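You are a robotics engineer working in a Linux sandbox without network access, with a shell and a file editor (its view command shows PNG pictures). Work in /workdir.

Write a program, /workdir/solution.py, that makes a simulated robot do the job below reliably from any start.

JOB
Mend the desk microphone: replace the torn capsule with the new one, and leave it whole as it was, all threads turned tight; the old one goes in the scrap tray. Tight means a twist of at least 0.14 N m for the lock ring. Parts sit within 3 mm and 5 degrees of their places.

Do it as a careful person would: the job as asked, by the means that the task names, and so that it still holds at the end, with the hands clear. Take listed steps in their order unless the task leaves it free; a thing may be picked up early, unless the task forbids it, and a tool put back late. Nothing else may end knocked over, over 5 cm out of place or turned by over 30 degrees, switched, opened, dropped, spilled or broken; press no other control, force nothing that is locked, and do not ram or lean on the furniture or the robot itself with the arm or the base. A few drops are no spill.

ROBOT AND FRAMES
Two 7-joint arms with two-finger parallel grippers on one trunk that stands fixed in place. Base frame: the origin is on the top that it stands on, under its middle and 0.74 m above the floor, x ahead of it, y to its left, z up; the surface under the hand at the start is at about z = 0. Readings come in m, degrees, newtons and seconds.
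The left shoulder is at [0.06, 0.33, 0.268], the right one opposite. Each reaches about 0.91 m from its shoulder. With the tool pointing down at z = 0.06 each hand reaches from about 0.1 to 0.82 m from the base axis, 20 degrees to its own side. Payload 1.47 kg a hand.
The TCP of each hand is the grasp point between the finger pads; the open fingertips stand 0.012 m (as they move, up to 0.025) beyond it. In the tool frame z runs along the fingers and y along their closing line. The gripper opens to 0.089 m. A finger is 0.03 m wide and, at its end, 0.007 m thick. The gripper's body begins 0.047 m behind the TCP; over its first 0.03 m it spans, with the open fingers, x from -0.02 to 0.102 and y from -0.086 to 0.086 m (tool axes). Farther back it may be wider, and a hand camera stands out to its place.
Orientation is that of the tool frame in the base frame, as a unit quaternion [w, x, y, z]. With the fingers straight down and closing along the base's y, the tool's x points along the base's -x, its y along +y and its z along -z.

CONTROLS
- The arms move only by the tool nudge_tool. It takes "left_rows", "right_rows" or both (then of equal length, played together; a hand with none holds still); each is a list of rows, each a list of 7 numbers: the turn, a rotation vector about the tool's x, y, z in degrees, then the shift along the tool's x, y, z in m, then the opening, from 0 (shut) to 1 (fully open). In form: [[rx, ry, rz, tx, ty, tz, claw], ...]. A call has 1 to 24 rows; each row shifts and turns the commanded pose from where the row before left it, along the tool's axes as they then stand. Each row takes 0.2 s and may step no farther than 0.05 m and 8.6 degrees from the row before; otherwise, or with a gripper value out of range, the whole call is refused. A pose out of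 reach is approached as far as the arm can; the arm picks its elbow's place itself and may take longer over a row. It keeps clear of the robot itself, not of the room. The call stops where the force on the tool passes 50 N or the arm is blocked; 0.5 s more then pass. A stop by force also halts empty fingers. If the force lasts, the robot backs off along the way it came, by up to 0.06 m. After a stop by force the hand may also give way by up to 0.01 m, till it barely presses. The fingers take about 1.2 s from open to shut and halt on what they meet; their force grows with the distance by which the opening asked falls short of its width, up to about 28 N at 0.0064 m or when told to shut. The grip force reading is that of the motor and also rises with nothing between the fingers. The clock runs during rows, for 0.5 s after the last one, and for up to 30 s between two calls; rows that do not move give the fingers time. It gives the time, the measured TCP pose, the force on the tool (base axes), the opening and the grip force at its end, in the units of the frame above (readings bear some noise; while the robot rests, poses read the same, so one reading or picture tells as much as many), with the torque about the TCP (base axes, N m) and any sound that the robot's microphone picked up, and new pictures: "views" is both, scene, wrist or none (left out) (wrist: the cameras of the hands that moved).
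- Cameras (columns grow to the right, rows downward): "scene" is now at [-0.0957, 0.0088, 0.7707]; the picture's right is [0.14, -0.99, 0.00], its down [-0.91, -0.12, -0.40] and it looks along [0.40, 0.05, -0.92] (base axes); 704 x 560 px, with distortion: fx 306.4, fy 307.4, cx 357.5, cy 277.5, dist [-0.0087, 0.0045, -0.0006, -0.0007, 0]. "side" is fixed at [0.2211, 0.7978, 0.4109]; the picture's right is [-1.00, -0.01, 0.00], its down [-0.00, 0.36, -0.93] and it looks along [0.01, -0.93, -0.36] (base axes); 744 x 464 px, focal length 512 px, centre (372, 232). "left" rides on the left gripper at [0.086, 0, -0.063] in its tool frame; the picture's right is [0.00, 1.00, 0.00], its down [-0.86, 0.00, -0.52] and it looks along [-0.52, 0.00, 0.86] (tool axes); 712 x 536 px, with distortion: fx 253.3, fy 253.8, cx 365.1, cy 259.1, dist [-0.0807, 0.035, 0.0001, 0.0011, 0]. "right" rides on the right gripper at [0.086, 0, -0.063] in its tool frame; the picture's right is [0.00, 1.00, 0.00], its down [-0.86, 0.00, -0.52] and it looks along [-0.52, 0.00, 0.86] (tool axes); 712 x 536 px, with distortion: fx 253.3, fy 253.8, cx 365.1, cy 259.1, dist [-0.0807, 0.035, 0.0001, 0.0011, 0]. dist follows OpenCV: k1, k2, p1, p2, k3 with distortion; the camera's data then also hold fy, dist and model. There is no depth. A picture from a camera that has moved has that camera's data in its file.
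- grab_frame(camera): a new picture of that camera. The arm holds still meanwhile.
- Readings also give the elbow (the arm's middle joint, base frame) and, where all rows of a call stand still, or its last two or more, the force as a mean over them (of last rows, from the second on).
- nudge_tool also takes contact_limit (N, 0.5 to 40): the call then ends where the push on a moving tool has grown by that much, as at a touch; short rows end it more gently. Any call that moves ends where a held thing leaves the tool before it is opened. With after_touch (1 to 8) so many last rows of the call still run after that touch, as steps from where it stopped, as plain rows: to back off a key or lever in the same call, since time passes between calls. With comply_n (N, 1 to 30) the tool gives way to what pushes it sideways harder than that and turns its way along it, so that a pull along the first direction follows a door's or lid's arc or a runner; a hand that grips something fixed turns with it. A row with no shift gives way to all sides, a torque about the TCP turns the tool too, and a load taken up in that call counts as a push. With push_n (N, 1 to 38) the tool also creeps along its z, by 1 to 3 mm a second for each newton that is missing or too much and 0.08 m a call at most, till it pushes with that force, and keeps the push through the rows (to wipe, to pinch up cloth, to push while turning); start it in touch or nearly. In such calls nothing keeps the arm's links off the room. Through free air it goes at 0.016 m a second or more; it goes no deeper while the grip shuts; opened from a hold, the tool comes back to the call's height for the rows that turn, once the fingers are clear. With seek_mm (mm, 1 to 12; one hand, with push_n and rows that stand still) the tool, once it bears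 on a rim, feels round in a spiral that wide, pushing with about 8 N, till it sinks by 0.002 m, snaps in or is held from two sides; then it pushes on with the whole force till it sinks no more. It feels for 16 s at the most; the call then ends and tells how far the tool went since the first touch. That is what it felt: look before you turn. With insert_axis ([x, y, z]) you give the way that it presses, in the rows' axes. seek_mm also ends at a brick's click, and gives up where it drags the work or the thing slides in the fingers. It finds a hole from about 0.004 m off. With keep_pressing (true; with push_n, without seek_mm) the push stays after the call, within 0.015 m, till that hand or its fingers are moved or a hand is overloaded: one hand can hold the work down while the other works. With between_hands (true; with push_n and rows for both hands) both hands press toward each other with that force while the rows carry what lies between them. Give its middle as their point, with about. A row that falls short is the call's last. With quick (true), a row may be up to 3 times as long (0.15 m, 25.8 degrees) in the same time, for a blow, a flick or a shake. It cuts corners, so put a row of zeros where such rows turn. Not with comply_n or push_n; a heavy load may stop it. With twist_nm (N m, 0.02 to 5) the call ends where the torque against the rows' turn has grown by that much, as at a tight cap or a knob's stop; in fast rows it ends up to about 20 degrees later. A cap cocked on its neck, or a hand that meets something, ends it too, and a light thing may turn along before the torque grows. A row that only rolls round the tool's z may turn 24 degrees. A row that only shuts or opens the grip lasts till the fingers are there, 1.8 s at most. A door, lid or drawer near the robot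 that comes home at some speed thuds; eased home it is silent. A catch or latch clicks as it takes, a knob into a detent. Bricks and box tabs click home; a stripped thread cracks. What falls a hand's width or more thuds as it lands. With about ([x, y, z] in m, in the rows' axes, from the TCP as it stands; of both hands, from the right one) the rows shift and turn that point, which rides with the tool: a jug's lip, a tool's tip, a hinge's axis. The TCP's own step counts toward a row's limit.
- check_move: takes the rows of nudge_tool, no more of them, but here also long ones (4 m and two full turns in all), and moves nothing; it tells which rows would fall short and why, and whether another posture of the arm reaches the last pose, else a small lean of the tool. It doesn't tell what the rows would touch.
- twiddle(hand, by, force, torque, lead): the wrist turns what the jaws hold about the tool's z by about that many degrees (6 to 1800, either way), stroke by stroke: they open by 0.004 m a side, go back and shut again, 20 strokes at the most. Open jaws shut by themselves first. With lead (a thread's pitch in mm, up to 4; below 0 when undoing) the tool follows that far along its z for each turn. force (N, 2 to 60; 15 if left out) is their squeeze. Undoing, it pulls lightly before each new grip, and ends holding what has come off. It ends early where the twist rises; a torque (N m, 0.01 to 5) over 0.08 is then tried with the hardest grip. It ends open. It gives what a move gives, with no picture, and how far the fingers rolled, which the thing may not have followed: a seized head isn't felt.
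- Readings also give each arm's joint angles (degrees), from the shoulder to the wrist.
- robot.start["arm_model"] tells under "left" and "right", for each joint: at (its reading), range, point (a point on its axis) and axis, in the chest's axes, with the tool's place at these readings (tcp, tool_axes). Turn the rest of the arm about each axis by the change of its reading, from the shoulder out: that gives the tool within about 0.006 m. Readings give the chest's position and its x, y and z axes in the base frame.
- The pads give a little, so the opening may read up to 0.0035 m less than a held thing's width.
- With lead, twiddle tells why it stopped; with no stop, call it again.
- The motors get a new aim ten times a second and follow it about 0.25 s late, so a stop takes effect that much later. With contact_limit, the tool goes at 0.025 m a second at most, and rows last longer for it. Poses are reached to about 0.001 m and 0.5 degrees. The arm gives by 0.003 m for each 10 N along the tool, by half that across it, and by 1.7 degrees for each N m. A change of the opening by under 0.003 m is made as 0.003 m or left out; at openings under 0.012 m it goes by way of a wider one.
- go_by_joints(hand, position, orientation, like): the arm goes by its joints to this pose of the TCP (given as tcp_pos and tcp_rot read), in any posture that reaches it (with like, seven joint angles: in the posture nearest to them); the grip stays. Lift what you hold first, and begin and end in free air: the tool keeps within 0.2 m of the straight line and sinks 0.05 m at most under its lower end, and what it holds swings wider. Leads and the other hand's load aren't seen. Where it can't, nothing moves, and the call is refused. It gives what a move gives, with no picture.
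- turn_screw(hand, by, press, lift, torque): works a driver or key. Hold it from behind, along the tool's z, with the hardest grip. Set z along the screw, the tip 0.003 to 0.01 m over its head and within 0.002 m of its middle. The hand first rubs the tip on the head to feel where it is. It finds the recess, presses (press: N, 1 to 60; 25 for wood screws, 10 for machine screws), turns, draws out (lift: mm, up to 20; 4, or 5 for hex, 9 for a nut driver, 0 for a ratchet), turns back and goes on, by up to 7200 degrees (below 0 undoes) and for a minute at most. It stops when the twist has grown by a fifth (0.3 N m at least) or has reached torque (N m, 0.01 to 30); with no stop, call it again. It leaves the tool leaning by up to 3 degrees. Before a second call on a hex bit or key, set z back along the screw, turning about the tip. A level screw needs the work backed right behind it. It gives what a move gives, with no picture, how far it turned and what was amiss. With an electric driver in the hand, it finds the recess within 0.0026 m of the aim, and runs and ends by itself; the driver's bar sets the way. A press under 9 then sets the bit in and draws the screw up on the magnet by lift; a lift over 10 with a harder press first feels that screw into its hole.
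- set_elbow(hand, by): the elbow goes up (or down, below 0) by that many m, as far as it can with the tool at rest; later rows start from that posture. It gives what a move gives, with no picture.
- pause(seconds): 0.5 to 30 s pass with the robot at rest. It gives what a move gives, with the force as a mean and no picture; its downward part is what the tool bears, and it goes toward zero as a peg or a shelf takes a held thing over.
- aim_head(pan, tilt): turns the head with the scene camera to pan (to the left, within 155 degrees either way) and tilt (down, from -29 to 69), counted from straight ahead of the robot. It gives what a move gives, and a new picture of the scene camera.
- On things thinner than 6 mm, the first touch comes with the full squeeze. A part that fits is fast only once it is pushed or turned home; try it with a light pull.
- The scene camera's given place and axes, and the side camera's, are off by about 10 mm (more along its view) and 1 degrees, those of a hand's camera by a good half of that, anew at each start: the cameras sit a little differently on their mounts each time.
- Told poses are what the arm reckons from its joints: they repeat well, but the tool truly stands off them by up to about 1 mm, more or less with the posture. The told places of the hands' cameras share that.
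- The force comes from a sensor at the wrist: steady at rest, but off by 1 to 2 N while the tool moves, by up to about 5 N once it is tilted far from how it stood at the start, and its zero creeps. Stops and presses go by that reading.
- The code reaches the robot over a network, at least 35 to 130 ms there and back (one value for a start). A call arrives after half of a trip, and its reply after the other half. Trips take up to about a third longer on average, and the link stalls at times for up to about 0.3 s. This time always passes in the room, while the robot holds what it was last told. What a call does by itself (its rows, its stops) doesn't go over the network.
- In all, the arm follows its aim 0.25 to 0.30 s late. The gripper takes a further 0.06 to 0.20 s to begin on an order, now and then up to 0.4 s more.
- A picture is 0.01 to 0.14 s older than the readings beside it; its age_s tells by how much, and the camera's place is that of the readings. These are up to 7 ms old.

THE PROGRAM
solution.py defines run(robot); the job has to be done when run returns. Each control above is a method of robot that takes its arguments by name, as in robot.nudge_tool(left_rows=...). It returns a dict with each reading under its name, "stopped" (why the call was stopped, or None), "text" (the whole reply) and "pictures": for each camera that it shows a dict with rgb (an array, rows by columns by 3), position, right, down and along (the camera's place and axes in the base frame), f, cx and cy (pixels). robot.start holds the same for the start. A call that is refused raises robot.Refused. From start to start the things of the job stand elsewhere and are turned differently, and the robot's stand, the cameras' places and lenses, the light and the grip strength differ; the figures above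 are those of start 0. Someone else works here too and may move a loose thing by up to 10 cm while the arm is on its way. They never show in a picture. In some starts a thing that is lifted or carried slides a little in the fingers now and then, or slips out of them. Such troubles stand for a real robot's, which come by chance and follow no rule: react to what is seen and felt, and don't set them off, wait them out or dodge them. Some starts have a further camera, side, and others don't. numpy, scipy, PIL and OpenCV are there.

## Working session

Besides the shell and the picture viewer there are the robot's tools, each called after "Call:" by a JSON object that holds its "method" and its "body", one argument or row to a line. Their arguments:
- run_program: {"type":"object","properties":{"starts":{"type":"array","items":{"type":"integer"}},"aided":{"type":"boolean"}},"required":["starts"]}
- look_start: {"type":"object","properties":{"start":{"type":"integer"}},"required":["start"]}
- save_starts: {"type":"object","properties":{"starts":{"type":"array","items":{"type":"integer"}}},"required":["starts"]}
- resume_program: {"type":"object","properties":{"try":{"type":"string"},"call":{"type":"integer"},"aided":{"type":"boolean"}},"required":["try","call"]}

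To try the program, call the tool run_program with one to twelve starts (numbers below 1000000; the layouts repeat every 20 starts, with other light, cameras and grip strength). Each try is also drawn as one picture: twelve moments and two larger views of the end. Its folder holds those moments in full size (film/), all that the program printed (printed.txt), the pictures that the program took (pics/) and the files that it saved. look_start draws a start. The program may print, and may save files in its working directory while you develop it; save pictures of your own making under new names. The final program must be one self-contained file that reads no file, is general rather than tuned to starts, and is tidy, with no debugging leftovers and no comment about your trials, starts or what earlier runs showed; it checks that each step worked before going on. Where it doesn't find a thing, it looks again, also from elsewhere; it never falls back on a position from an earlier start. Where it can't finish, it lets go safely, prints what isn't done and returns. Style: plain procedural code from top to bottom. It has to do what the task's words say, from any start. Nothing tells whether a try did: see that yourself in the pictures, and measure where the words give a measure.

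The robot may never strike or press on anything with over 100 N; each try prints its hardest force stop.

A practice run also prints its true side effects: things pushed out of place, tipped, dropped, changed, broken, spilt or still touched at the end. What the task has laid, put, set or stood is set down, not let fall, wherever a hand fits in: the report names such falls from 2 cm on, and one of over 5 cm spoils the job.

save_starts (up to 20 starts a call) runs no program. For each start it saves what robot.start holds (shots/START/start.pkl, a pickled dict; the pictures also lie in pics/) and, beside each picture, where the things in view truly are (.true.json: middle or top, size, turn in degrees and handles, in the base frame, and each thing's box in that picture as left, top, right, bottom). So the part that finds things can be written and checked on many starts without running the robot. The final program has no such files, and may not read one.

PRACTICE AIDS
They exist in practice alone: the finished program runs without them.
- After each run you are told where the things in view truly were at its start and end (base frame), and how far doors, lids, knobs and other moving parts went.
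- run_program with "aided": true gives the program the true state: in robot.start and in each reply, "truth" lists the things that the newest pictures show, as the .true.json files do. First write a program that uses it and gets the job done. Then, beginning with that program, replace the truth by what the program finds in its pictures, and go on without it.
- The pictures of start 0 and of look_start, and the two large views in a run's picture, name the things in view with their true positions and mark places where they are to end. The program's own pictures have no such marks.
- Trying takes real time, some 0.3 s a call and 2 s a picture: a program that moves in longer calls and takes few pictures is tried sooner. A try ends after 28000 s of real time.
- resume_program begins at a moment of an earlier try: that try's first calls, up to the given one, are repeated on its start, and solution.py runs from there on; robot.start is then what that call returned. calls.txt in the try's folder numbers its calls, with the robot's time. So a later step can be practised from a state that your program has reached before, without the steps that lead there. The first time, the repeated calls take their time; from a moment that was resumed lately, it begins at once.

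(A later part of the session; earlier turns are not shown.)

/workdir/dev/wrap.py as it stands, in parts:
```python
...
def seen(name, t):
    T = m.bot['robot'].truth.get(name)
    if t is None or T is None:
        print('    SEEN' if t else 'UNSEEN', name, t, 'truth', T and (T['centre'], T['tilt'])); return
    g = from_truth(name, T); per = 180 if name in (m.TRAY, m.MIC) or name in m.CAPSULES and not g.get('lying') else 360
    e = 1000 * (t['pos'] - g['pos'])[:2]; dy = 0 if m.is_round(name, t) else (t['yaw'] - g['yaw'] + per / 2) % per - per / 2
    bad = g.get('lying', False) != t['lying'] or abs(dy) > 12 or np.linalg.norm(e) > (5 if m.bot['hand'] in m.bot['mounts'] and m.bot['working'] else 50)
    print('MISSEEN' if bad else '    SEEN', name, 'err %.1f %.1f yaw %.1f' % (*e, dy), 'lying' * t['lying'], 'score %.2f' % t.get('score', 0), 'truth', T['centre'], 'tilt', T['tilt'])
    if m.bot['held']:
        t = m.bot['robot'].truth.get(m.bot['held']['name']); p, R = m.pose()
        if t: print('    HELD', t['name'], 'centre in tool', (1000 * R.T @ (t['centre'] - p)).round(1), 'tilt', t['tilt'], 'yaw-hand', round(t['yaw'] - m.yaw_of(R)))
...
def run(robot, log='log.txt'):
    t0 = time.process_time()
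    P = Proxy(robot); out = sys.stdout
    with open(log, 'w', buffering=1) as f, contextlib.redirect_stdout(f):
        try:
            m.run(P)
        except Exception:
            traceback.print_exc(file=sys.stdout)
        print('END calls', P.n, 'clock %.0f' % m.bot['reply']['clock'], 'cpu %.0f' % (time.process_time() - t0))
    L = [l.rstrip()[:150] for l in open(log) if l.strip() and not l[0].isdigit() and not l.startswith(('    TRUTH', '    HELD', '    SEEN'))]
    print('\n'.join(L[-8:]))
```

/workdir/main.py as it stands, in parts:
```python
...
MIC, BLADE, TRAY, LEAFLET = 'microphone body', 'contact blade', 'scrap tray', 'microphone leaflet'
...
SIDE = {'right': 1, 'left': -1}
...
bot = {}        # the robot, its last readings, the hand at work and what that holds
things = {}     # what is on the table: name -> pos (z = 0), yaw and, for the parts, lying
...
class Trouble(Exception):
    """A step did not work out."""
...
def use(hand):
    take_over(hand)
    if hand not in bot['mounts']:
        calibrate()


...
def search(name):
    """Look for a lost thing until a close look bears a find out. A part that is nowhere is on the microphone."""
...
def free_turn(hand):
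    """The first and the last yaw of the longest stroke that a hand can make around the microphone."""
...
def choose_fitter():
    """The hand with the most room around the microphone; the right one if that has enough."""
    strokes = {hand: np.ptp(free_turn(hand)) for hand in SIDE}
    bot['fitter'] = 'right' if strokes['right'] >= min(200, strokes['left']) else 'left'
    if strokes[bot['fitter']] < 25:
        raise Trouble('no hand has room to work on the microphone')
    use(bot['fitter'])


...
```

Call:
{"method": "run_program", "body": {
  "starts": [40,41,45,52],
  "aided": true
}}

```text
start 40: the program ran to its end; ended at 450 s after 256 calls; force stops 0; side effects: none; picture: runs/030_start40/film.png
truly, at the start (base frame, m): microphone body middle [0.206, 0.066, 0.053], turned -37.0 degrees; mesh grille middle [0.206, 0.066, 0.119], turned -37.0 degrees; new capsule middle [0.264, -0.273, 0.007], turned -11.0 degrees; lock ring middle [0.206, 0.066, 0.085], turned -37.0 degrees; scrap tray top [0.225, 0.28, 0.003], turned -90.0 degrees; microphone leaflet middle [0.447, 0.067, 0.133], turned -82.0 degrees; scrap tray middle [0.225, 0.28, 0.013], turned -90.0 degrees
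truly, at the end (base frame, m): microphone body middle [0.206, 0.066, 0.053], turned -37.0 degrees; mesh grille middle [0.206, 0.065, 0.119], turned -73.0 degrees; new capsule middle [0.206, 0.066, 0.117], turned 144.0 degrees; lock ring middle [0.206, 0.066, 0.085], turned 0.0 degrees; torn capsule middle [0.228, 0.281, 0.023], turned -105.0 degrees; scrap tray top [0.225, 0.281, 0.003], turned -90.0 degrees
PULL below 18
The microphone is mended.
END calls 256 clock 450 cpu 11

start 41: the program ran to its end; ended at 502 s after 295 calls; force stops 0; side effects: none; picture: runs/030_start41/film.png
truly, at the start (base frame, m): microphone body middle [0.241, 0.013, 0.053], turned -142.0 degrees; mesh grille middle [0.241, 0.013, 0.119], turned -142.0 degrees; new capsule middle [0.179, -0.162, 0.007], turned -166.0 degrees; lock ring middle [0.241, 0.013, 0.085], turned -142.0 degrees; scrap tray top [0.225, 0.28, 0.003], turned -90.0 degrees; microphone leaflet middle [0.449, 0.048, 0.133], turned -89.0 degrees; scrap tray middle [0.225, 0.28, 0.013], turned -90.0 degrees
truly, at the end (base frame, m): microphone body middle [0.24, 0.012, 0.053], turned -141.0 degrees; mesh grille middle [0.239, 0.012, 0.119], turned -152.0 degrees; new capsule middle [0.24, 0.012, 0.117], turned -141.0 degrees; lock ring middle [0.24, 0.012, 0.085], turned -100.0 degrees; torn capsule middle [0.225, 0.28, 0.023], turned -105.0 degrees; scrap tray top [0.225, 0.281, 0.003], turned -90.0 degrees
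Could not stand the new capsule up yet: the left arm was held up on its way.
PULL below 18
The microphone is mended.
END calls 295 clock 502 cpu 12

start 45: the program ran to its end; ended at 473 s after 275 calls; force stops 0; side effects: none; picture: runs/030_start45/film.png
truly, at the start (base frame, m): microphone body middle [0.293, 0.086, 0.053], turned -120.0 degrees; mesh grille middle [0.293, 0.086, 0.119], turned -120.0 degrees; new capsule middle [0.166, -0.251, 0.007], turned -134.0 degrees; lock ring middle [0.293, 0.086, 0.085], turned -120.0 degrees; scrap tray top [0.225, 0.33, 0.003], turned -90.0 degrees; microphone leaflet middle [0.509, 0.105, 0.133], turned -90.0 degrees; scrap tray middle [0.225, 0.33, 0.013], turned -90.0 degrees
truly, at the end (base frame, m): microphone body middle [0.294, 0.085, 0.053], turned -121.0 degrees; mesh grille middle [0.294, 0.085, 0.119], turned -31.0 degrees; new capsule middle [0.294, 0.085, 0.117], turned -124.0 degrees; lock ring middle [0.294, 0.085, 0.085], turned -127.0 degrees; torn capsule middle [0.227, 0.329, 0.023], turned -104.0 degrees; scrap tray top [0.226, 0.331, 0.003], turned -90.0 degrees
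PULL below 18
The microphone is mended.
END calls 275 clock 473 cpu 11

start 52: the program ran to its end; ended at 17 s after 13 calls; force stops 0; side effects: none; picture: runs/030_start52/film.png
truly, at the start (base frame, m): microphone body middle [0.052, 0.168, 0.053], turned -72.0 degrees; mesh grille middle [0.052, 0.168, 0.119], turned -72.0 degrees; new capsule middle [0.274, 0.077, 0.007], turned -116.0 degrees; lock ring middle [0.052, 0.168, 0.085], turned -72.0 degrees; scrap tray top [0.283, 0.194, 0.003], turned 67.0 degrees; microphone leaflet middle [0.501, 0.093, 0.133], turned -94.0 degrees; silica gel box middle [0.295, 0.77, 0.03], turned -99.0 degrees; scrap tray middle [0.283, 0.194, 0.013], turned 67.0 degrees
truly, at the end (base frame, m): microphone body middle [0.052, 0.168, 0.053], turned -72.0 degrees; mesh grille middle [0.052, 0.168, 0.119], turned -72.0 degrees; new capsule middle [0.274, 0.077, 0.007], turned -116.0 degrees; lock ring middle [0.052, 0.168, 0.085], turned -72.0 degrees; scrap tray top [0.283, 0.194, 0.003], turned 67.0 degrees
Could not stand the new capsule up yet: no hand has room to work on the microphone.
Could not stand the new capsule up yet: no hand has room to work on the microphone.
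Could not stand the new capsule up yet: no hand has room to work on the microphone.
Could not stand the new capsule up yet: no hand has room to work on the microphone.
Could not stand the new capsule up yet: no hand has room to work on the microphone.
Could not stand the new capsule up yet: no hand has room to work on the microphone.
Not done: stand the new capsule up; unscrew the lock ring; take off the grille; take off the pop screen; pull off the torn capsule; put the torn capsu
END calls 13 clock 17 cpu 1
```

```bash
cd /workdir; cat > dev/brief.py <<'E'
import sys, re
for run in sys.argv[1:]:
    print('==', run)
    for l in open(run + '/log.txt'):
        l = re.sub(r' +', ' ', l.rstrip()).replace('the force on the tool changed by as much as was asked; the c', 'force').replace('hover_over_microphone', 'hom').replace('take_from_table', 'tft')
        l = re.sub(r' truth \[.*', '', l) if l.startswith(' SEEN') else l
        if l.startswith(' SEEN micro') : continue
        if (not l[:1].isdigit() and not l.startswith(' TRUTH')) or re.search('REFUSED|SHORT|seek_mm|heard|is_seated>move contact|put_on>move contact|put_down>move contact', l) or ('STOP' in l and not re.search('holds_fast|twist|contact_limit=(7|11|15|18)', l)):
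            print(re.sub(r'attempt>|contact_limit| Tz=\S+| op=\S+', '', l)[:150])
E
python3 dev/brief.py runs/030_start40 runs/030_start41; grep SEEN runs/030_start52/log.txt
```

```text
== runs/030_start40
 SEEN scrap tray err 7.7 11.0 yaw 0.1 score 0.57
 SEEN new capsule err 0.1 5.4 yaw 3.5 lying score 0.61
 SEEN new capsule err 1.2 0.9 yaw 3.2 lying score 0.51
30 [44] r set_aside_for_fitting>set_aside>put_down>move =2 p=[ 0.3448 -0.2363 0.0296] y=-163 F=[0.0, 0.4, 0.8] STOP force
 SEEN new capsule err 0.8 1.3 yaw 2.4 lying score 0.55
 SEEN new capsule err 0.4 2.0 yaw 0.8 lying score 0.39
45 [66] r set_aside_for_fitting>set_aside>put_down>move =2 p=[ 0.3691 -0.2516 0.0334] y=147 F=[0.0, 0.0, -0.1] STOP force
 SEEN new capsule err 1.0 1.1 yaw -8.5 score 0.31
89 [147] r set_aside_for_fitting>set_aside>put_down>move =2 p=[ 0.2609 -0.0594 0.0292] y=-126 F=[-0.3, -1.1, 0.7] STOP force
103 [169] r set_aside_for_fitting>set_aside>put_down>move =2 p=[ 0.1098 -0.0304 0.0441] y=161 F=[0.3, -0.8, -0.4] STOP force
116 [191] r set_aside_for_fitting>set_aside>put_down>move =2 p=[ 0.2901 -0.1505 0.0363] y=-42 F=[0.3, -0.2, 0.2] STOP force
 SEEN blade err -1.8 before None
 SEEN blade err -0.8 before -1.8
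135 [217] r remove>take_off =18 p=[0.2071 0.0666 0.1504] y=-38 F=[0.0, -0.3, -0.4] heard: pop
PULL below 18
 SEEN scrap tray err 3.6 -0.3 yaw 0.3 score 0.68
 HELD torn capsule centre in tool [-0.6 -0.1 17.4] tilt 1 yaw-hand 0
141 [228] r scrap>put_down>move =2 p=[0.2287 0.2804 0.0402] y=-105 F=[-0.2, 0.1, 0.5] STOP force
 SEEN scrap tray err 2.5 -0.1 yaw 0.5 score 0.83
 SEEN torn capsule err 0.5 -0.7 yaw -1.0 score 0.65
 SEEN new capsule err 1.8 0.2 yaw -3.7 score 0.38
 HELD new capsule centre in tool [ 1.7 0.3 17.9] tilt 0 yaw-hand 179
 SEEN blade err 1.0 before -0.6
161 [254] r fit>put_on>move =2 p=[0.2066 0.0656 0.1421] y=-36 F=[-0.1, -0.3, -0.1] STOP force
162 [256] r fit>put_on>feel_way_in push_n=7 seek_mm=4 p=[0.2067 0.0651 0.1366] y=-36 F=[0.3, -0.6, 0.5] STOP it sank and bears again, or is held from 
164 [262] r fit>put_on>press_home push_n=20 comply_n=2 p=[0.2067 0.0645 0.1351] y=-36 F=[0.8, -0.8, 19.0] heard: snap
170 [272] r fit>is_seated>move =2 p=[0.2068 0.0667 0.16 ] y=-36 F=[0.3, -0.9, 1.2] STOP force
 SEEN pop screen err 0.2 -0.2 yaw 0.0 score 0.44
 HELD pop screen centre in tool [ 0. -0.5 11.1] tilt 0 yaw-hand 143
183 [290] r fit>put_on>move =2 p=[0.207 0.0667 0.133 ] y=-110 F=[0.0, -1.2, 0.8] STOP force
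184 [295] r fit>put_on>feel_way_in push_n=7 seek_mm=4 p=[0.2068 0.0664 0.1282] y=-110 F=[0.3, -0.7, 0.5] STOP it sank and bears again, or is held from
188 [302] r fit>is_seated>move =2 p=[0.207 0.0664 0.1659] y=-110 F=[0.3, -0.8, 1.1] STOP force
 SEEN mesh grille err 0.3 1.5 yaw 0.0 score 0.24
 HELD mesh grille centre in tool [-0.4 -0.7 10.3] tilt 0 yaw-hand 33
201 [320] r fit>put_on>move =2 p=[0.206 0.0672 0.135 ] y=-110 F=[0.4, -1.1, -0.1] STOP force
202 [338] r fit>put_on>feel_way_in push_n=7 seek_mm=4 p=[0.2066 0.0664 0.1298] y=-112 F=[-0.8, -3.9, 12.5]
206 [344] r fit>is_seated>move =2 p=[0.2066 0.0681 0.1762] y=-112 F=[0.0, -0.5, 0.8] STOP force
 SEEN lock ring err 1.5 2.1 yaw 0.0 score 0.33
 HELD lock ring centre in tool [-2.2 -0.2 22.3] tilt 0 yaw-hand 101
220 [363] r fit>put_on>move =2 p=[0.2071 0.0661 0.1155] y=-110 F=[0.3, -0.5, -0.3] STOP force
221 [381] r fit>put_on>feel_way_in push_n=7 seek_mm=4 p=[0.2066 0.0668 0.1092] y=-110 F=[-13.4, -0.8, 7.9]
The microphone is mended.
END calls 256 clock 450 cpu 11
== runs/030_start41
 SEEN scrap tray err -2.4 6.7 yaw 1.4 score 0.55
 SEEN new capsule err 1.2 3.4 yaw -0.2 lying score 0.68
 SEEN new capsule err 0.8 1.0 yaw 0.2 lying score 0.55
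44 REFUSED go_by_joints prepare>make_ready>set_aside_for_fitting>set_aside>put_down>travel><genexpr>>swing it found no way there; nothing moved
Could not stand the new capsule up yet: the left arm was held up on its way.
48 [70] l draw_back>set_aside>put_down>move =2 p=[ 0.2073 -0.1718 0.0384] y=106 F=[0.8, 0.1, 0.2] STOP force
 SEEN new capsule err -1.7 0.9 yaw -2.0 score 0.41
64 [97] r set_aside_for_fitting>set_aside>put_down>move =2 p=[ 0.2616 -0.1228 0.0412] y=126 F=[-0.1, -0.5, 0.7] STOP force
 SEEN new capsule err -0.3 -1.0 yaw 3.1 score 0.41
126 [213] r set_aside_for_fitting>set_aside>put_down>move =2 p=[0.14 0.1201 0.0283] y=-100 F=[-0.2, -0.8, 1.1] STOP force
140 [237] r set_aside_for_fitting>set_aside>put_down>move =2 p=[ 0.11 -0.0305 0.0431] y=161 F=[0.2, -0.9, 0.4] STOP force
153 [258] r set_aside_for_fitting>set_aside>put_down>move =2 p=[0.2305 0.1497 0.0357] y=-109 F=[0.0, -1.0, 0.9] STOP force
 SEEN blade err 3.9 before None
 SEEN blade err 1.7 before 3.9
171 [278] r remove>take_off =15 p=[0.2391 0.0125 0.1369] y=-140 F=[-0.8, -3.4, 0.6] STOP force heard: pop
PULL below 18
 SEEN scrap tray err -0.3 -1.4 yaw 0.1 score 0.90
 HELD torn capsule centre in tool [ 1.7 -0.5 19. ] tilt 0 yaw-hand 0
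178 [292] r scrap>put_down>move =2 p=[0.225 0.2787 0.0414] y=-105 F=[0.0, -0.9, 0.8] STOP force
 SEEN scrap tray err -0.1 -1.6 yaw 0.1 score 0.92
 SEEN torn capsule err -1.4 -2.4 yaw -5.5 score 0.67
 SEEN new capsule err -0.4 -0.2 yaw 0.8 score 0.40
 HELD new capsule centre in tool [ 0.5 -0. 18.9] tilt 0 yaw-hand 0
 SEEN blade err 1.9 before 0.4
198 [314] r fit>put_on>move =2 p=[0.2389 0.0121 0.1421] y=-139 F=[1.6, -0.3, -0.3] STOP force
199 [323] r fit>put_on>feel_way_in push_n=7 seek_mm=4 p=[0.2394 0.0111 0.1371] y=-140 F=[0.1, -0.2, 0.9] STOP it sank and bears again, or is held from
201 [329] r fit>put_on>press_home push_n=20 comply_n=2 p=[0.2396 0.0114 0.1358] y=-140 F=[-1.1, -2.3, 19.8] heard: snap
207 [338] r fit>is_seated>move =2 p=[0.238 0.0123 0.1608] y=-140 F=[0.0, -0.7, 0.3] STOP force
 SEEN pop screen err -1.7 -1.5 yaw 0.0 score 0.56
 HELD pop screen centre in tool [ 1.3 0.1 10.3] tilt 0 yaw-hand -27
220 [356] r fit>put_on>move =2 p=[0.238 0.0131 0.1337] y=-117 F=[-0.2, -1.1, 1.1] STOP force
221 [360] r fit>put_on>feel_way_in push_n=7 seek_mm=4 p=[0.2388 0.0107 0.1273] y=-118 F=[-0.1, -0.3, 1.2] STOP it sank and bears again, or is held fro
225 [366] r fit>is_seated>move =2 p=[0.2381 0.0122 0.1668] y=-118 F=[0.0, -0.9, 0.8] STOP force
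 SEEN mesh grille err -0.6 -1.0 yaw 0.0 score 0.22
 HELD mesh grille centre in tool [ 0.5 -0.2 11.2] tilt 0 yaw-hand -35
238 [386] r fit>put_on>move =2 p=[0.2379 0.0119 0.1358] y=-117 F=[0.5, -1.0, 0.4] STOP force
239 [403] r fit>put_on>feel_way_in push_n=7 seek_mm=4 p=[0.2395 0.011 0.1299] y=-117 F=[-0.7, 1.8, 5.4]
243 [410] r fit>is_seated>move =2 p=[0.2384 0.0115 0.1772] y=-117 F=[0.2, -0.8, 0.9] STOP force
 SEEN lock ring err -1.3 0.8 yaw 0.0 score 0.33
 HELD lock ring centre in tool [ 0.1 -0.7 21.3] tilt 0 yaw-hand 14
257 [428] r fit>put_on>move =2 p=[0.2386 0.0119 0.1144] y=-117 F=[0.6, -0.3, 0.0] STOP force
258 [432] r fit>put_on>feel_way_in push_n=7 seek_mm=4 p=[0.2399 0.0126 0.1087] y=-118 F=[0.3, 0.0, 0.7] STOP it sank and bears again, or is held from 
The microphone is mended.
END calls 295 clock 502 cpu 12
    SEEN microphone leaflet {'pos': array([0.4147, 0.1248, 0.    ]), 'yaw': np.float64(265.6712810138003), 'lying': False, 'score': np.float64(0.6343005147799526)} truth None
    SEEN microphone body err 1.4 19.8 yaw 0.0  score 0.34 truth [0.052, 0.168, 0.053] tilt 0
    SEEN scrap tray err 5.8 21.0 yaw 0.0  score 0.72 truth [0.283, 0.194, 0.003] tilt 0
    SEEN new capsule err 5.7 19.5 yaw -0.4 lying score 0.64 truth [0.274, 0.077, 0.007] tilt 92
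```

```bash
cd /workdir && python3 - <<'E'
s=open('main.py').read()
def rep(a,b):
    global s
    assert s.count(a)==1,(a,s.count(a)); s=s.replace(a,b)
rep('''    """The hand with the most room around the microphone; the right one if that has enough."""
    strokes = {hand: np.ptp(free_turn(hand)) for hand in SIDE}
    bot['fitter'] = 'right' if strokes['right'] >= min(200, strokes['left']) else 'left'
    if strokes[bot['fitter']] < 25:
        raise Trouble('no hand has room to work on the microphone')
    use(bot['fitter'])
''','''    """Use the hand with the most room around the microphone; the right one if that has enough."""
    def room(hand):
        stroke = np.ptp(free_turn(hand))
        return min(stroke, 200), hand == 'right' if stroke else SIDE[hand] * things[MIC]['pos'][1] > 0

    for _ in range(2):
        bot['fitter'] = max(SIDE, key=room)
        use(bot['fitter'])
        if room(bot['fitter'])[0] >= 25:
            return
    raise Trouble('no hand has room to work on the microphone')
''')
open('main.py','w').write(s)
s=open('dev/wrap.py').read()
rep("""        print('    SEEN' if t else 'UNSEEN', name, t, 'truth', T and (T['centre'], T['tilt'])); return""","""        print('    SEEN' if t else 'UNSEEN', name, t and (t['pos'], round(float(t['yaw'])), t['lying'], round(float(t.get('score', 0)), 2)), 'truth', T and (T['centre'], T['tilt'])); return""")
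rep("""not l.startswith(('    TRUTH', '    HELD', '    SEEN'))]""","""not l.startswith(('    TRUTH', '    HELD', '    SEEN', 'PULL'))]""")
rep("L[-8:]","L[-6:]")
open('dev/wrap.py','w').write(s)
E
```

```text
(no output)
```

Call:
{"method": "run_program", "body": {
  "starts": [42,43,44,46,47,48,49,50,51,53,54,72],
  "aided": true
}}

```text
start 42: the program ran to its end; ended at 455 s after 270 calls; force stops 0; side effects: none; picture: runs/031_start42/film.png
truly, at the start (base frame, m): microphone body middle [0.182, -0.002, 0.053], turned -118.0 degrees; mesh grille middle [0.182, -0.002, 0.119], turned -118.0 degrees; new capsule middle [0.234, -0.296, 0.007], turned 43.0 degrees; lock ring middle [0.182, -0.002, 0.085], turned -118.0 degrees; scrap tray top [0.275, 0.23, 0.003], turned -90.0 degrees; microphone leaflet middle [0.55, 0.061, 0.133], turned -93.0 degrees; scrap tray middle [0.275, 0.23, 0.013], turned -90.0 degrees
truly, at the end (base frame, m): microphone body middle [0.18, -0.003, 0.053], turned -116.0 degrees; mesh grille middle [0.18, -0.003, 0.119], turned -121.0 degrees; new capsule middle [0.18, -0.003, 0.117], turned 64.0 degrees; lock ring middle [0.18, -0.003, 0.085], turned -77.0 degrees; torn capsule middle [0.276, 0.229, 0.023], turned -111.0 degrees; scrap tray top [0.276, 0.231, 0.003], turned -90.0 degrees
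The microphone is mended.
END calls 270 clock 455 cpu 12

start 43: the program ran to its end; ended at 455 s after 268 calls; force stops 0; side effects: none; picture: runs/031_start43/film.png
truly, at the start (base frame, m): microphone body middle [0.167, -0.06, 0.053], turned -146.0 degrees; mesh grille middle [0.167, -0.06, 0.119], turned -146.0 degrees; new capsule middle [0.195, -0.207, 0.007], turned -33.0 degrees; lock ring middle [0.167, -0.06, 0.085], turned -146.0 degrees; scrap tray top [0.225, 0.33, 0.003], turned -90.0 degrees; microphone leaflet middle [0.449, 0.037, 0.133], turned -89.0 degrees; scrap tray middle [0.225, 0.33, 0.013], turned -90.0 degrees
truly, at the end (base frame, m): microphone body middle [0.167, -0.061, 0.053], turned -146.0 degrees; mesh grille middle [0.167, -0.061, 0.119], turned -167.0 degrees; new capsule middle [0.167, -0.061, 0.117], turned 33.0 degrees; lock ring middle [0.167, -0.061, 0.085], turned 134.0 degrees; torn capsule middle [0.227, 0.33, 0.023], turned -104.0 degrees; scrap tray top [0.225, 0.331, 0.003], turned -90.0 degrees
The microphone is mended.
END calls 268 clock 455 cpu 12

start 44: the program ran to its end; ended at 467 s after 264 calls; force stops 0; side effects: none; picture: runs/031_start44/film.png
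truly, at the start (base frame, m): microphone body middle [0.196, -0.138, 0.053], turned -103.0 degrees; mesh grille middle [0.196, -0.138, 0.119], turned -103.0 degrees; new capsule middle [0.189, 0.084, 0.007], turned -43.0 degrees; lock ring middle [0.196, -0.138, 0.085], turned -103.0 degrees; scrap tray top [0.275, 0.18, 0.003], turned -90.0 degrees; microphone leaflet middle [0.55, -0.125, 0.133], turned -107.0 degrees; lint free wipes box middle [0.345, -0.68, 0.03], turned -81.0 degrees; scrap tray middle [0.275, 0.18, 0.013], turned -90.0 degrees
truly, at the end (base frame, m): microphone body middle [0.197, -0.137, 0.053], turned -102.0 degrees; mesh grille middle [0.197, -0.136, 0.119], turned -104.0 degrees; new capsule middle [0.197, -0.137, 0.117], turned -104.0 degrees; lock ring middle [0.197, -0.137, 0.085], turned -66.0 degrees; torn capsule middle [0.276, 0.178, 0.023], turned -125.0 degrees; scrap tray top [0.276, 0.18, 0.003], turned -90.0 degrees
Could not stand the new capsule up yet: the left arm was held up on its way.
The microphone is mended.
END calls 264 clock 467 cpu 11

start 46: the program ran to its end; ended at 525 s after 298 calls; force stops 0; side effects: none; picture: runs/031_start46/film.png
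truly, at the start (base frame, m): microphone body middle [0.16, -0.041, 0.053], turned -61.0 degrees; mesh grille middle [0.16, -0.041, 0.119], turned -61.0 degrees; new capsule middle [0.216, -0.173, 0.007], turned -156.0 degrees; lock ring middle [0.16, -0.041, 0.085], turned -61.0 degrees; scrap tray top [0.225, 0.18, 0.003], turned -90.0 degrees; microphone leaflet middle [0.488, -0.167, 0.133], turned -73.0 degrees
truly, at the end (base frame, m): microphone body middle [0.159, -0.042, 0.053], turned -60.0 degrees; mesh grille middle [0.159, -0.043, 0.119], turned -61.0 degrees; new capsule middle [0.159, -0.042, 0.117], turned 118.0 degrees; lock ring middle [0.159, -0.042, 0.085], turned 46.0 degrees; torn capsule middle [0.227, 0.179, 0.023], turned -108.0 degrees; scrap tray top [0.225, 0.181, 0.003], turned -90.0 degrees
Could not stand the new capsule up yet: the fingers did not close on the new capsule.
The microphone is mended.
END calls 298 clock 525 cpu 13

start 47: the program ran to its end; ended at 476 s after 272 calls; force stops 0; side effects: none; picture: runs/031_start47/film.png
truly, at the start (base frame, m): microphone body middle [0.269, 0.095, 0.053], turned -75.0 degrees; mesh grille middle [0.269, 0.095, 0.119], turned -75.0 degrees; new capsule middle [0.134, -0.192, 0.007], turned -175.0 degrees; lock ring middle [0.269, 0.095, 0.085], turned -75.0 degrees; scrap tray top [0.275, 0.38, 0.003], turned -90.0 degrees; microphone leaflet middle [0.484, 0.141, 0.133], turned -90.0 degrees; scrap tray middle [0.275, 0.38, 0.013], turned -90.0 degrees
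truly, at the end (base frame, m): microphone body middle [0.267, 0.092, 0.053], turned -77.0 degrees; mesh grille middle [0.267, 0.092, 0.119], turned -79.0 degrees; new capsule middle [0.267, 0.092, 0.117], turned -77.0 degrees; lock ring middle [0.267, 0.092, 0.085], turned -35.0 degrees; torn capsule middle [0.275, 0.378, 0.023], turned -107.0 degrees; scrap tray top [0.276, 0.382, 0.003], turned -90.0 degrees
The microphone is mended.
END calls 272 clock 476 cpu 12

start 48: the program ran to its end; ended at 416 s after 281 calls; force stops 0; side effects: none; picture: runs/031_start48/film.png
truly, at the start (base frame, m): microphone body middle [0.074, 0.164, 0.053], turned -137.0 degrees; mesh grille middle [0.074, 0.164, 0.119], turned -137.0 degrees; new capsule middle [0.136, -0.003, 0.007], turned -58.0 degrees; lock ring middle [0.074, 0.164, 0.085], turned -137.0 degrees; scrap tray top [0.225, 0.43, 0.003], turned -90.0 degrees; microphone leaflet middle [0.471, 0.047, 0.133], turned -99.0 degrees; scrap tray middle [0.225, 0.43, 0.013], turned -90.0 degrees; silica gel box middle [0.295, 0.77, 0.03], turned -99.0 degrees
truly, at the end (base frame, m): microphone body middle [0.074, 0.164, 0.053], turned -136.0 degrees; pop screen middle [0.109, 0.029, 0.025], turned -102.0 degrees; mesh grille middle [0.26, 0.209, 0.033], turned -65.0 degrees; new capsule middle [0.201, 0.03, 0.019], turned -21.0 degrees; lock ring middle [0.2, 0.12, 0.008], turned 103.0 degrees; torn capsule middle [0.198, -0.063, 0.019], turned -118.0 degrees; scrap tray top [0.225, 0.43, 0.003], turned -90.0 degrees
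Could not put the torn capsule in the scrap tray yet: the right arm was held up on its way.
Could not put the torn capsule in the scrap tray yet: the right arm was held up on its way.
Could not put the torn capsule in the scrap tray yet: the right arm was held up on its way.
Could not put the torn capsule in the scrap tray yet: the right arm was held up on its way.
Not done: put the torn capsule in the scrap tray; fit the new capsule; put the pop screen back; put the grille back; screw the lock ring tight.
END calls 281 clock 416 cpu 13

start 49: the program ran to its end; ended at 472 s after 274 calls; force stops 0; side effects: none; picture: runs/031_start49/film.png
truly, at the start (base frame, m): microphone body middle [0.214, -0.026, 0.053], turned -153.0 degrees; mesh grille middle [0.214, -0.026, 0.119], turned -153.0 degrees; new capsule middle [0.263, -0.236, 0.007], turned 148.0 degrees; lock ring middle [0.214, -0.026, 0.085], turned -153.0 degrees; scrap tray top [0.275, 0.18, 0.003], turned -90.0 degrees; microphone leaflet middle [0.552, -0.218, 0.133], turned -87.0 degrees; scrap tray middle [0.275, 0.18, 0.013], turned -90.0 degrees
truly, at the end (base frame, m): microphone body middle [0.214, -0.027, 0.053], turned -154.0 degrees; mesh grille middle [0.213, -0.027, 0.119], turned -154.0 degrees; new capsule middle [0.214, -0.027, 0.117], turned -154.0 degrees; lock ring middle [0.214, -0.027, 0.085], turned 8.0 degrees; torn capsule middle [0.276, 0.179, 0.023], turned -113.0 degrees; scrap tray top [0.275, 0.181, 0.003], turned -90.0 degrees
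The microphone is mended.
END calls 274 clock 472 cpu 12

start 50: the program ran to its end; ended at 65 s after 57 calls; force stops 0; side effects: cm capsule is still touched; picture: runs/031_start50/film.png
truly, at the start (base frame, m): microphone body middle [0.135, -0.147, 0.053], turned -137.0 degrees; mesh grille middle [0.135, -0.147, 0.119], turned -137.0 degrees; new capsule middle [0.288, -0.053, 0.007], turned -36.0 degrees; lock ring middle [0.135, -0.147, 0.085], turned -137.0 degrees; scrap tray top [0.225, 0.23, 0.003], turned -90.0 degrees; microphone leaflet middle [0.46, 0.013, 0.133], turned -81.0 degrees; lint free wipes box middle [0.295, -0.63, 0.03], turned -81.0 degrees; scrap tray middle [0.225, 0.23, 0.013], turned -90.0 degrees
truly, at the end (base frame, m): microphone body middle [0.135, -0.147, 0.053], turned -137.0 degrees; mesh grille middle [0.135, -0.147, 0.119], turned -137.0 degrees; new capsule middle [0.263, 0.032, 0.194], turned -72.0 degrees; lock ring middle [0.135, -0.147, 0.085], turned -137.0 degrees; scrap tray top [0.225, 0.23, 0.003], turned -90.0 degrees; microphone leaflet middle [0.46, 0.013, 0.133], turned -81.0 degrees; scrap tray middle [0.225, 0.23, 0.013], turned -90.0 degrees
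Could not take the hand clear yet: the left arm was held up on its way.
Could not take the hand clear yet: the left arm was held up on its way.
Could not take the hand clear yet: the left arm was held up on its way.
Could not take the hand clear yet: the left arm was held up on its way.
Could not take the hand clear yet: the left arm was held up on its way.
END calls 57 clock 63 cpu 4

start 51: the program ran to its end; ended at 470 s after 278 calls; force stops 0; side effects: none; picture: runs/031_start51/film.png
truly, at the start (base frame, m): microphone body middle [0.361, -0.015, 0.053], turned -106.0 degrees; mesh grille middle [0.361, -0.015, 0.119], turned -106.0 degrees; new capsule middle [0.162, -0.083, 0.007], turned 33.0 degrees; lock ring middle [0.361, -0.015, 0.085], turned -106.0 degrees; scrap tray top [0.162, 0.051, 0.003], turned 18.0 degrees; microphone leaflet middle [0.591, 0.048, 0.133], turned -94.0 degrees; scrap tray middle [0.162, 0.051, 0.013], turned 18.0 degrees
truly, at the end (base frame, m): microphone body middle [0.37, 0.016, 0.053], turned -53.0 degrees; mesh grille middle [0.371, 0.016, 0.119], turned -44.0 degrees; new capsule middle [0.227, -0.065, 0.019], turned -132.0 degrees; lock ring middle [0.37, 0.016, 0.088], turned -37.0 degrees; scrap tray top [0.162, 0.051, 0.003], turned 18.0 degrees
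Could not take off the pop screen yet: the fingers did not close on the pop screen.
Could not take off the pop screen yet: the fingers did not close on the pop screen.
Could not take off the pop screen yet: the fingers did not close on the pop screen.
Could not take off the pop screen yet: the fingers did not close on the pop screen.
Not done: take off the pop screen; pull off the torn capsule; put the torn capsule in the scrap tray; fit the new capsule; put the pop screen back; pu
END calls 278 clock 470 cpu 11

start 53: the program ran to its end; ended at 458 s after 274 calls; force stops 0; side effects: none; picture: runs/031_start53/film.png
truly, at the start (base frame, m): microphone body middle [0.165, -0.071, 0.053], turned -100.0 degrees; mesh grille middle [0.165, -0.071, 0.119], turned -100.0 degrees; new capsule middle [0.289, -0.315, 0.007], turned -130.0 degrees; lock ring middle [0.165, -0.071, 0.085], turned -100.0 degrees; scrap tray top [0.275, 0.18, 0.003], turned -90.0 degrees; microphone leaflet middle [0.537, -0.161, 0.133], turned -78.0 degrees; scrap tray middle [0.275, 0.18, 0.013], turned -90.0 degrees
truly, at the end (base frame, m): microphone body middle [0.165, -0.073, 0.053], turned -99.0 degrees; mesh grille middle [0.165, -0.073, 0.119], turned -100.0 degrees; new capsule middle [0.165, -0.073, 0.117], turned 80.0 degrees; lock ring middle [0.165, -0.073, 0.085], turned -69.0 degrees; torn capsule middle [0.277, 0.178, 0.023], turned -113.0 degrees; scrap tray top [0.276, 0.181, 0.003], turned -90.0 degrees
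The microphone is mended.
END calls 274 clock 458 cpu 11

start 54: the program ran to its end; ended at 396 s after 230 calls; force stops 0; side effects: none; picture: runs/031_start54/film.png
truly, at the start (base frame, m): microphone body middle [0.142, 0.117, 0.053], turned -60.0 degrees; mesh grille middle [0.142, 0.117, 0.119], turned -60.0 degrees; new capsule middle [0.381, -0.06, 0.007], turned 1.0 degrees; lock ring middle [0.142, 0.117, 0.085], turned -60.0 degrees; scrap tray top [0.225, 0.38, 0.003], turned -90.0 degrees; microphone leaflet middle [0.448, 0.246, 0.133], turned -108.0 degrees; scrap tray middle [0.225, 0.38, 0.013], turned -90.0 degrees
truly, at the end (base frame, m): microphone body middle [0.142, 0.115, 0.053], turned -65.0 degrees; mesh grille middle [0.142, 0.114, 0.119], turned -62.0 degrees; new capsule middle [0.38, -0.091, 0.019], turned -153.0 degrees; lock ring middle [0.142, 0.115, 0.088], turned -84.0 degrees; scrap tray top [0.225, 0.38, 0.003], turned -90.0 degrees
Could not take off the pop screen yet: the fingers did not close on the pop screen.
Could not take off the pop screen yet: the fingers did not close on the pop screen.
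Could not take off the pop screen yet: the fingers did not close on the pop screen.
Could not take off the pop screen yet: the fingers did not close on the pop screen.
Not done: take off the pop screen; pull off the torn capsule; put the torn capsule in the scrap tray; fit the new capsule; put the pop screen back; pu
END calls 230 clock 396 cpu 12

start 72: the program ran to its end; ended at 638 s after 401 calls; force stops 0; side effects: none; picture: runs/031_start72/film.png
truly, at the start (base frame, m): microphone body middle [0.052, 0.168, 0.053], turned -72.0 degrees; mesh grille middle [0.052, 0.168, 0.119], turned -72.0 degrees; new capsule middle [0.274, 0.077, 0.007], turned -116.0 degrees; lock ring middle [0.052, 0.168, 0.085], turned -72.0 degrees; scrap tray top [0.283, 0.194, 0.003], turned 67.0 degrees; microphone leaflet middle [0.501, 0.093, 0.133], turned -94.0 degrees; scrap tray middle [0.283, 0.194, 0.013], turned 67.0 degrees; silica gel box middle [0.295, 0.77, 0.03], turned -99.0 degrees
truly, at the end (base frame, m): microphone body middle [0.05, 0.166, 0.053], turned -70.0 degrees; mesh grille middle [0.05, 0.167, 0.119], turned -72.0 degrees; new capsule middle [0.05, 0.166, 0.117], turned -71.0 degrees; lock ring middle [0.05, 0.166, 0.085], turned 8.0 degrees; torn capsule middle [0.283, 0.191, 0.023], turned 66.0 degrees; scrap tray top [0.283, 0.195, 0.003], turned 67.0 degrees
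Could not stand the new capsule up yet: the right arm was held up on its way.
The microphone is mended.
END calls 401 clock 638 cpu 11
```

```bash
cd /workdir; c(){ sed -E 's/ +/ /g; s/the force on the tool changed by as much as was asked; the c/force/; s/hover_over_microphone/hom/; s/take_from_table/tft/; s/attempt>//' | cut -c1-${1:-170}; }; echo 51; awk '/unscrew|take_off/{f=1} f' runs/031_start51/log.txt | head -75 | c
```

```text
51
53 [78] r remove>take_off>reach_for>jaws p=[ 0.2301 -0.0596 0.2148] y=-122 F=[-0.2, -0.2, 0.0] Tz=0.0 op=0.0771 
54 [79] r hom>travel><genexpr>>swing p=[ 0.3623 -0.0168 0.2148] y=-134 F=[-0.2, -0.2, 0.2] Tz=0.0 op=0.0771 
 SEEN microphone body err 1.1 -1.3 yaw 0.0 score 0.33 truth [0.361, -0.015, 0.053] tilt 0
56 [80] r remove>take_off>reach_for>move p=[ 0.362 -0.0154 0.1754] y=-134 F=[-0.4, -0.5, -0.1] Tz=0.01 op=0.0771 
57 [84] r remove>take_off>reach_for>move contact_limit=4 p=[ 0.3616 -0.0169 0.1068] y=-134 F=[-0.3, -0.2, 0.1] Tz=0.0 op=0.0771 
58 [85] r take_off>unscrew>grip_ring>jaws p=[ 0.3616 -0.0167 0.1071] y=-134 F=[-0.3, -0.4, 0.1] Tz=0.0 op=0.0771 
59 [87] r take_off>unscrew>grip_ring>roll p=[ 0.3617 -0.0169 0.1069] y=75 F=[-0.2, -0.2, 0.2] Tz=0.01 op=0.0771 
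60 [88] r take_off>unscrew>grip_ring>move p=[ 0.3619 -0.016 0.1082] y=77 F=[-0.2, -0.2, 0.0] Tz=0.0 op=0.0771 
61 [90] r grip_ring>close_on_microphone>close_on>jaws p=[ 0.3611 -0.0157 0.1085] y=77 F=[-3.1, -0.6, 0.9] Tz=-0.02 op=0.0568 
62 [93] r remove>take_off>unscrew>roll p=[ 0.3603 -0.0147 0.109 ] y=-43 F=[-4.7, 2.5, -1.0] Tz=-0.02 op=0.0568 
63 [94] r remove>take_off>unscrew>holds_fast contact_limit=2.5 p=[ 0.3603 -0.0147 0.109 ] y=-43 F=[-3.2, 2.3, 0.2] Tz=-0.01 op=0.0568 STOP force 
64 [96] r take_off>unscrew>grip_ring>jaws p=[ 0.3624 -0.0155 0.1091] y=-44 F=[-0.2, -0.2, 0.1] Tz=0.0 op=0.0768 
65 [99] r take_off>unscrew>grip_ring>roll p=[ 0.3624 -0.0159 0.1092] y=76 F=[-0.4, -0.2, -0.1] Tz=0.0 op=0.0768 
66 [100] r take_off>unscrew>grip_ring>move p=[ 0.3617 -0.0161 0.1086] y=76 F=[-0.2, -0.4, 0.0] Tz=0.0 op=0.0768 
67 [102] r grip_ring>close_on_microphone>close_on>jaws p=[ 0.3607 -0.0158 0.1092] y=76 F=[-3.5, 0.8, 2.5] Tz=-0.02 op=0.056 
68 [105] r remove>take_off>unscrew>roll p=[ 0.3606 -0.0146 0.1099] y=-44 F=[-2.0, 3.9, 0.1] Tz=-0.04 op=0.056 
69 [106] r remove>take_off>unscrew>holds_fast contact_limit=2.5 p=[ 0.3606 -0.0146 0.1099] y=-44 F=[-2.7, 1.9, 0.2] Tz=-0.03 op=0.056 STOP force 
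70 [108] r take_off>unscrew>grip_ring>jaws p=[ 0.3617 -0.0167 0.11 ] y=-44 F=[-0.3, -0.1, -0.2] Tz=0.01 op=0.0771 
71 [111] r take_off>unscrew>grip_ring>roll p=[ 0.3618 -0.0158 0.1101] y=76 F=[0.1, -0.2, -0.1] Tz=0.0 op=0.0771 
72 [112] r take_off>unscrew>grip_ring>move p=[ 0.3618 -0.0172 0.1084] y=76 F=[0.1, -0.1, 0.1] Tz=0.01 op=0.0771 
73 [114] r grip_ring>close_on_microphone>close_on>jaws p=[ 0.3606 -0.0163 0.1094] y=77 F=[-2.9, 0.7, 2.6] Tz=-0.01 op=0.0568 
74 [117] r remove>take_off>unscrew>roll p=[ 0.3603 -0.0143 0.1101] y=-43 F=[-4.4, 4.6, 2.0] Tz=-0.02 op=0.0568 
75 [118] r remove>take_off>unscrew>holds_fast contact_limit=2.5 p=[ 0.3603 -0.0143 0.1101] y=-43 F=[-0.5, 0.3, 0.1] Tz=0.02 op=0.0568 STOP force 
76 [119] r take_off>unscrew>grip_ring>jaws p=[ 0.3602 -0.0143 0.11 ] y=-43 F=[-0.2, -0.1, 0.0] Tz=0.0 op=0.0768 
77 [123] r take_off>unscrew>grip_ring>roll p=[ 0.3603 -0.0144 0.1097] y=76 F=[-0.2, -0.1, 0.0] Tz=0.0 op=0.0768 
78 [124] r take_off>unscrew>grip_ring>move p=[ 0.3624 -0.0164 0.109 ] y=76 F=[0.0, 0.0, 0.1] Tz=0.01 op=0.0768 
79 [126] r grip_ring>close_on_microphone>close_on>jaws p=[ 0.3609 -0.0157 0.109 ] y=76 F=[-2.6, -0.7, 1.1] Tz=-0.01 op=0.0568 
80 [129] r remove>take_off>unscrew>roll p=[ 0.3603 -0.0143 0.1096] y=-43 F=[-2.5, 3.1, 0.0] Tz=-0.03 op=0.0568 
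81 [130] r remove>take_off>unscrew>holds_fast contact_limit=2.5 p=[ 0.3603 -0.0143 0.1096] y=-43 F=[-2.5, 1.8, 0.0] Tz=0.03 op=0.0568 STOP force 
82 [131] r take_off>unscrew>grip_ring>jaws p=[ 0.3618 -0.0163 0.1095] y=-44 F=[-0.2, 0.0, 0.1] Tz=0.01 op=0.0771 
83 [135] r take_off>unscrew>grip_ring>roll p=[ 0.3615 -0.0165 0.1094] y=76 F=[-0.2, -0.1, 0.0] Tz=0.01 op=0.0771 
84 [135] r take_off>unscrew>grip_ring>move p=[ 0.3623 -0.0167 0.1083] y=76 F=[-0.1, -0.1, -0.1] Tz=0.0 op=0.0771 
85 [138] r grip_ring>close_on_microphone>close_on>jaws p=[ 0.3608 -0.0155 0.109 ] y=76 F=[-4.7, -0.9, 1.8] Tz=-0.02 op=0.056 
86 [140] r remove>take_off>unscrew>roll p=[ 0.3609 -0.0149 0.1096] y=-44 F=[-3.8, 1.8, 0.0] Tz=0.0 op=0.056 
87 [142] r remove>take_off>unscrew>holds_fast contact_limit=2.5 p=[ 0.3614 -0.0152 0.1115] y=-44 F=[-0.9, 0.0, -0.5] Tz=0.01 op=0.056 STOP force 
88 [144] r take_off>unscrew>grip_ring>jaws p=[ 0.3625 -0.0158 0.1116] y=-44 F=[0.0, -0.2, -0.2] Tz=0.0 op=0.0771 
89 [147] r take_off>unscrew>grip_ring>roll p=[ 0.3623 -0.0154 0.1117] y=76 F=[-0.1, -0.1, 0.1] Tz=0.0 op=0.0771 
90 [148] r take_off>unscrew>grip_ring>move p=[ 0.3621 -0.0171 0.1081] y=76 F=[-0.1, -0.1, 0.1] Tz=0.01 op=0.0771 
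91 [150] r grip_ring>close_on_microphone>close_on>jaws p=[ 0.3611 -0.0163 0.1086] y=77 F=[-3.0, -0.5, 1.1] Tz=0.0 op=0.0568 
92 [153] r remove>take_off>unscrew>roll p=[ 0.3601 -0.0144 0.1097] y=-43 F=[-4.2, 5.2, 0.2] Tz=-0.01 op=0.0568 
93 [155] r remove>take_off>unscrew>holds_fast contact_limit=2.5 p=[ 0.3609 -0.0151 0.1108] y=-43 F=[-2.6, 2.2, -0.3] Tz=0.02 op=0.0568 STOP force 
94 [156] r take_off>unscrew>grip_ring>jaws p=[ 0.3626 -0.0171 0.1104] y=-44 F=[-0.3, 0.0, 0.0] Tz=0.0 op=0.0768 
95 [159] r take_off>unscrew>grip_ring>roll p=[ 0.3624 -0.0166 0.1103] y=76 F=[-0.3, -0.2, -0.2] Tz=0.01 op=0.0768 
96 [160] r take_off>unscrew>grip_ring>move p=[ 0.3624 -0.0163 0.1093] y=76 F=[-0.1, -0.2, -0.1] Tz=0.0 op=0.0768 
97 [162] r grip_ring>close_on_microphone>close_on>jaws p=[ 0.3608 -0.0159 0.1092] y=77 F=[-3.2, 1.2, 2.5] Tz=-0.01 op=0.0568 
98 [166] r remove>take_off>unscrew>roll p=[ 0.3608 -0.0181 0.1085] y=-44 F=[-1.8, -2.4, -1.6] Tz=-0.34 op=0.0568 
99 [167] r remove>take_off>unscrew>holds_fast contact_limit=2.5 p=[ 0.3608 -0.018 0.1084] y=-44 F=[-3.5, -3.8, 1.2] Tz=-0.12 op=0.0568 STOP force 
100 [169] r take_off>unscrew>grip_ring>jaws p=[ 0.3607 -0.0181 0.1084] y=-44 F=[-0.1, -0.2, 0.2] Tz=0.0 op=0.0768 
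101 [172] r take_off>unscrew>grip_ring>roll p=[ 0.362 -0.0167 0.1081] y=76 F=[-0.5, -0.2, -0.1] Tz=-0.01 op=0.0771 
102 [173] r take_off>unscrew>grip_ring>move p=[ 0.3619 -0.0166 0.1092] y=76 F=[-0.5, -0.2, -0.2] Tz=-0.01 op=0.0771 
103 [175] r grip_ring>close_on_microphone>close_on>jaws p=[ 0.3624 -0.0167 0.1094] y=76 F=[-0.4, -0.4, 0.2] Tz=-0.01 op=0.056 
104 [178] r remove>take_off>unscrew>roll p=[ 0.3671 -0.0174 0.1119] y=-44 F=[7.7, -4.6, 0.2] Tz=-0.08 op=0.0563 
105 [179] r remove>take_off>unscrew>holds_fast contact_limit=2.5 p=[ 0.3672 -0.0171 0.1122] y=-44 F=[0.3, -0.8, -0.3] Tz=0.0 op=0.0563 STOP force 
106 [181] r take_off>unscrew>grip_ring>jaws p=[ 0.3672 -0.017 0.1121] y=-44 F=[-0.3, -0.2, -0.1] Tz=0.0 op=0.0765 
107 [184] r take_off>unscrew>grip_ring>roll p=[ 0.3669 -0.0172 0.1118] y=76 F=[0.0, -0.1, -0.1] Tz=0.01 op=0.0765 
108 [185] r take_off>unscrew>grip_ring>move p=[ 0.3625 -0.0162 0.1089] y=76 F=[0.1, -0.2, 0.0] Tz=0.0 op=0.0765 
109 [187] r grip_ring>close_on_microphone>close_on>jaws p=[ 0.3654 -0.0171 0.1104] y=76 F=[5.1, 0.1, -0.1] Tz=-0.01 op=0.0568 
110 [190] r remove>take_off>unscrew>roll p=[ 0.3647 -0.0145 0.1118] y=-44 F=[3.8, 3.5, -0.4] Tz=0.01 op=0.0568 
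111 [191] r remove>take_off>unscrew>holds_fast contact_limit=2.5 p=[ 0.3642 -0.015 0.1123] y=-44 F=[2.6, 2.2, -1.5] Tz=0.0 op=0.0568 STOP force 
Could not unscrew the lock ring yet: the lock ring does not come off.
112 [193] r draw_back>jaws p=[ 0.3643 -0.0148 0.1123] y=-44 F=[-0.1, -0.2, -0.1] Tz=0.0 op=0.0771 
113 [194] r draw_back>rise>move p=[ 0.3623 -0.0158 0.215 ] y=-44 F=[0.0, -0.3, 0.0] Tz=0.0 op=0.0771 
114 [196] r remove>take_off>reach_for>jaws p=[ 0.3624 -0.0155 0.2146] y=-44 F=[-0.1, -0.1, -0.1] Tz=0.0 op=0.0771 
115 [198] r hom>travel><genexpr>>swing p=[ 0.3621 -0.0163 0.2149] y=-134 F=[-0.2, -0.1, 0.0] Tz=-0.01 op=0.0771 
 SEEN microphone body err 1.6 -0.7 yaw 0.0 score 0.32 truth [0.366, -0.016, 0.053] tilt 0
117 [200] r remove>take_off>reach_for>move p=[ 0.368 -0.0162 0.1749] y=-134 F=[-0.3, 0.0, 0.0] Tz=0.0 op=0.0771 
118 [203] r remove>take_off>reach_for>move contact_limit=4 p=[ 0.3668 -0.0172 0.1074] y=-134 F=[-0.1, -0.2, 0.3] Tz=0.0 op=0.0771 
119 [204] r take_off>unscrew>grip_ring>jaws p=[ 0.3667 -0.0172 0.1075] y=-134 F=[-0.2, 0.0, 0.1] Tz=-0.01 op=0.0771 
120 [206] r take_off>unscrew>grip_ring>roll p=[ 0.367 -0.0169 0.1069] y=75 F=[-0.2, -0.5, -0.1] Tz=0.0 op=0.0771 
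121 [207] r take_off>unscrew>grip_ring>move p=[ 0.3678 -0.0171 0.1088] y=76 F=[-0.1, -0.3, 0.1] Tz=0.0 op=0.0771 
122 [209] r grip_ring>close_on_microphone>close_on>jaws p=[ 0.3667 -0.0165 0.1083] y=76 F=[-3.0, -0.3, 0.6] Tz=0.0 op=0.0568 
123 [212] r remove>take_off>unscrew>roll p=[ 0.3659 -0.015 0.1099] y=-44 F=[-4.4, 3.3, 0.1] Tz=0.0 op=0.0568 
124 [214] r remove>take_off>unscrew>holds_fast contact_limit=2.5 p=[ 0.3668 -0.016 0.1101] y=-44 F=[-2.0, 1.1, 0.3] Tz=0.01 op=0.0568 STOP force 
125 [215] r take_off>unscrew>grip_ring>jaws p=[ 0.3678 -0.0169 0.1103] y=-44 F=[-0.2, 0.0, -0.1] Tz=-0.01 op=0.0771 
126 [218] r take_off>unscrew>grip_ring>roll p=[ 0.3676 -0.0164 0.1099] y=75 F=[-0.2, -0.3, -0.2] Tz=0.0 op=0.0771 
```

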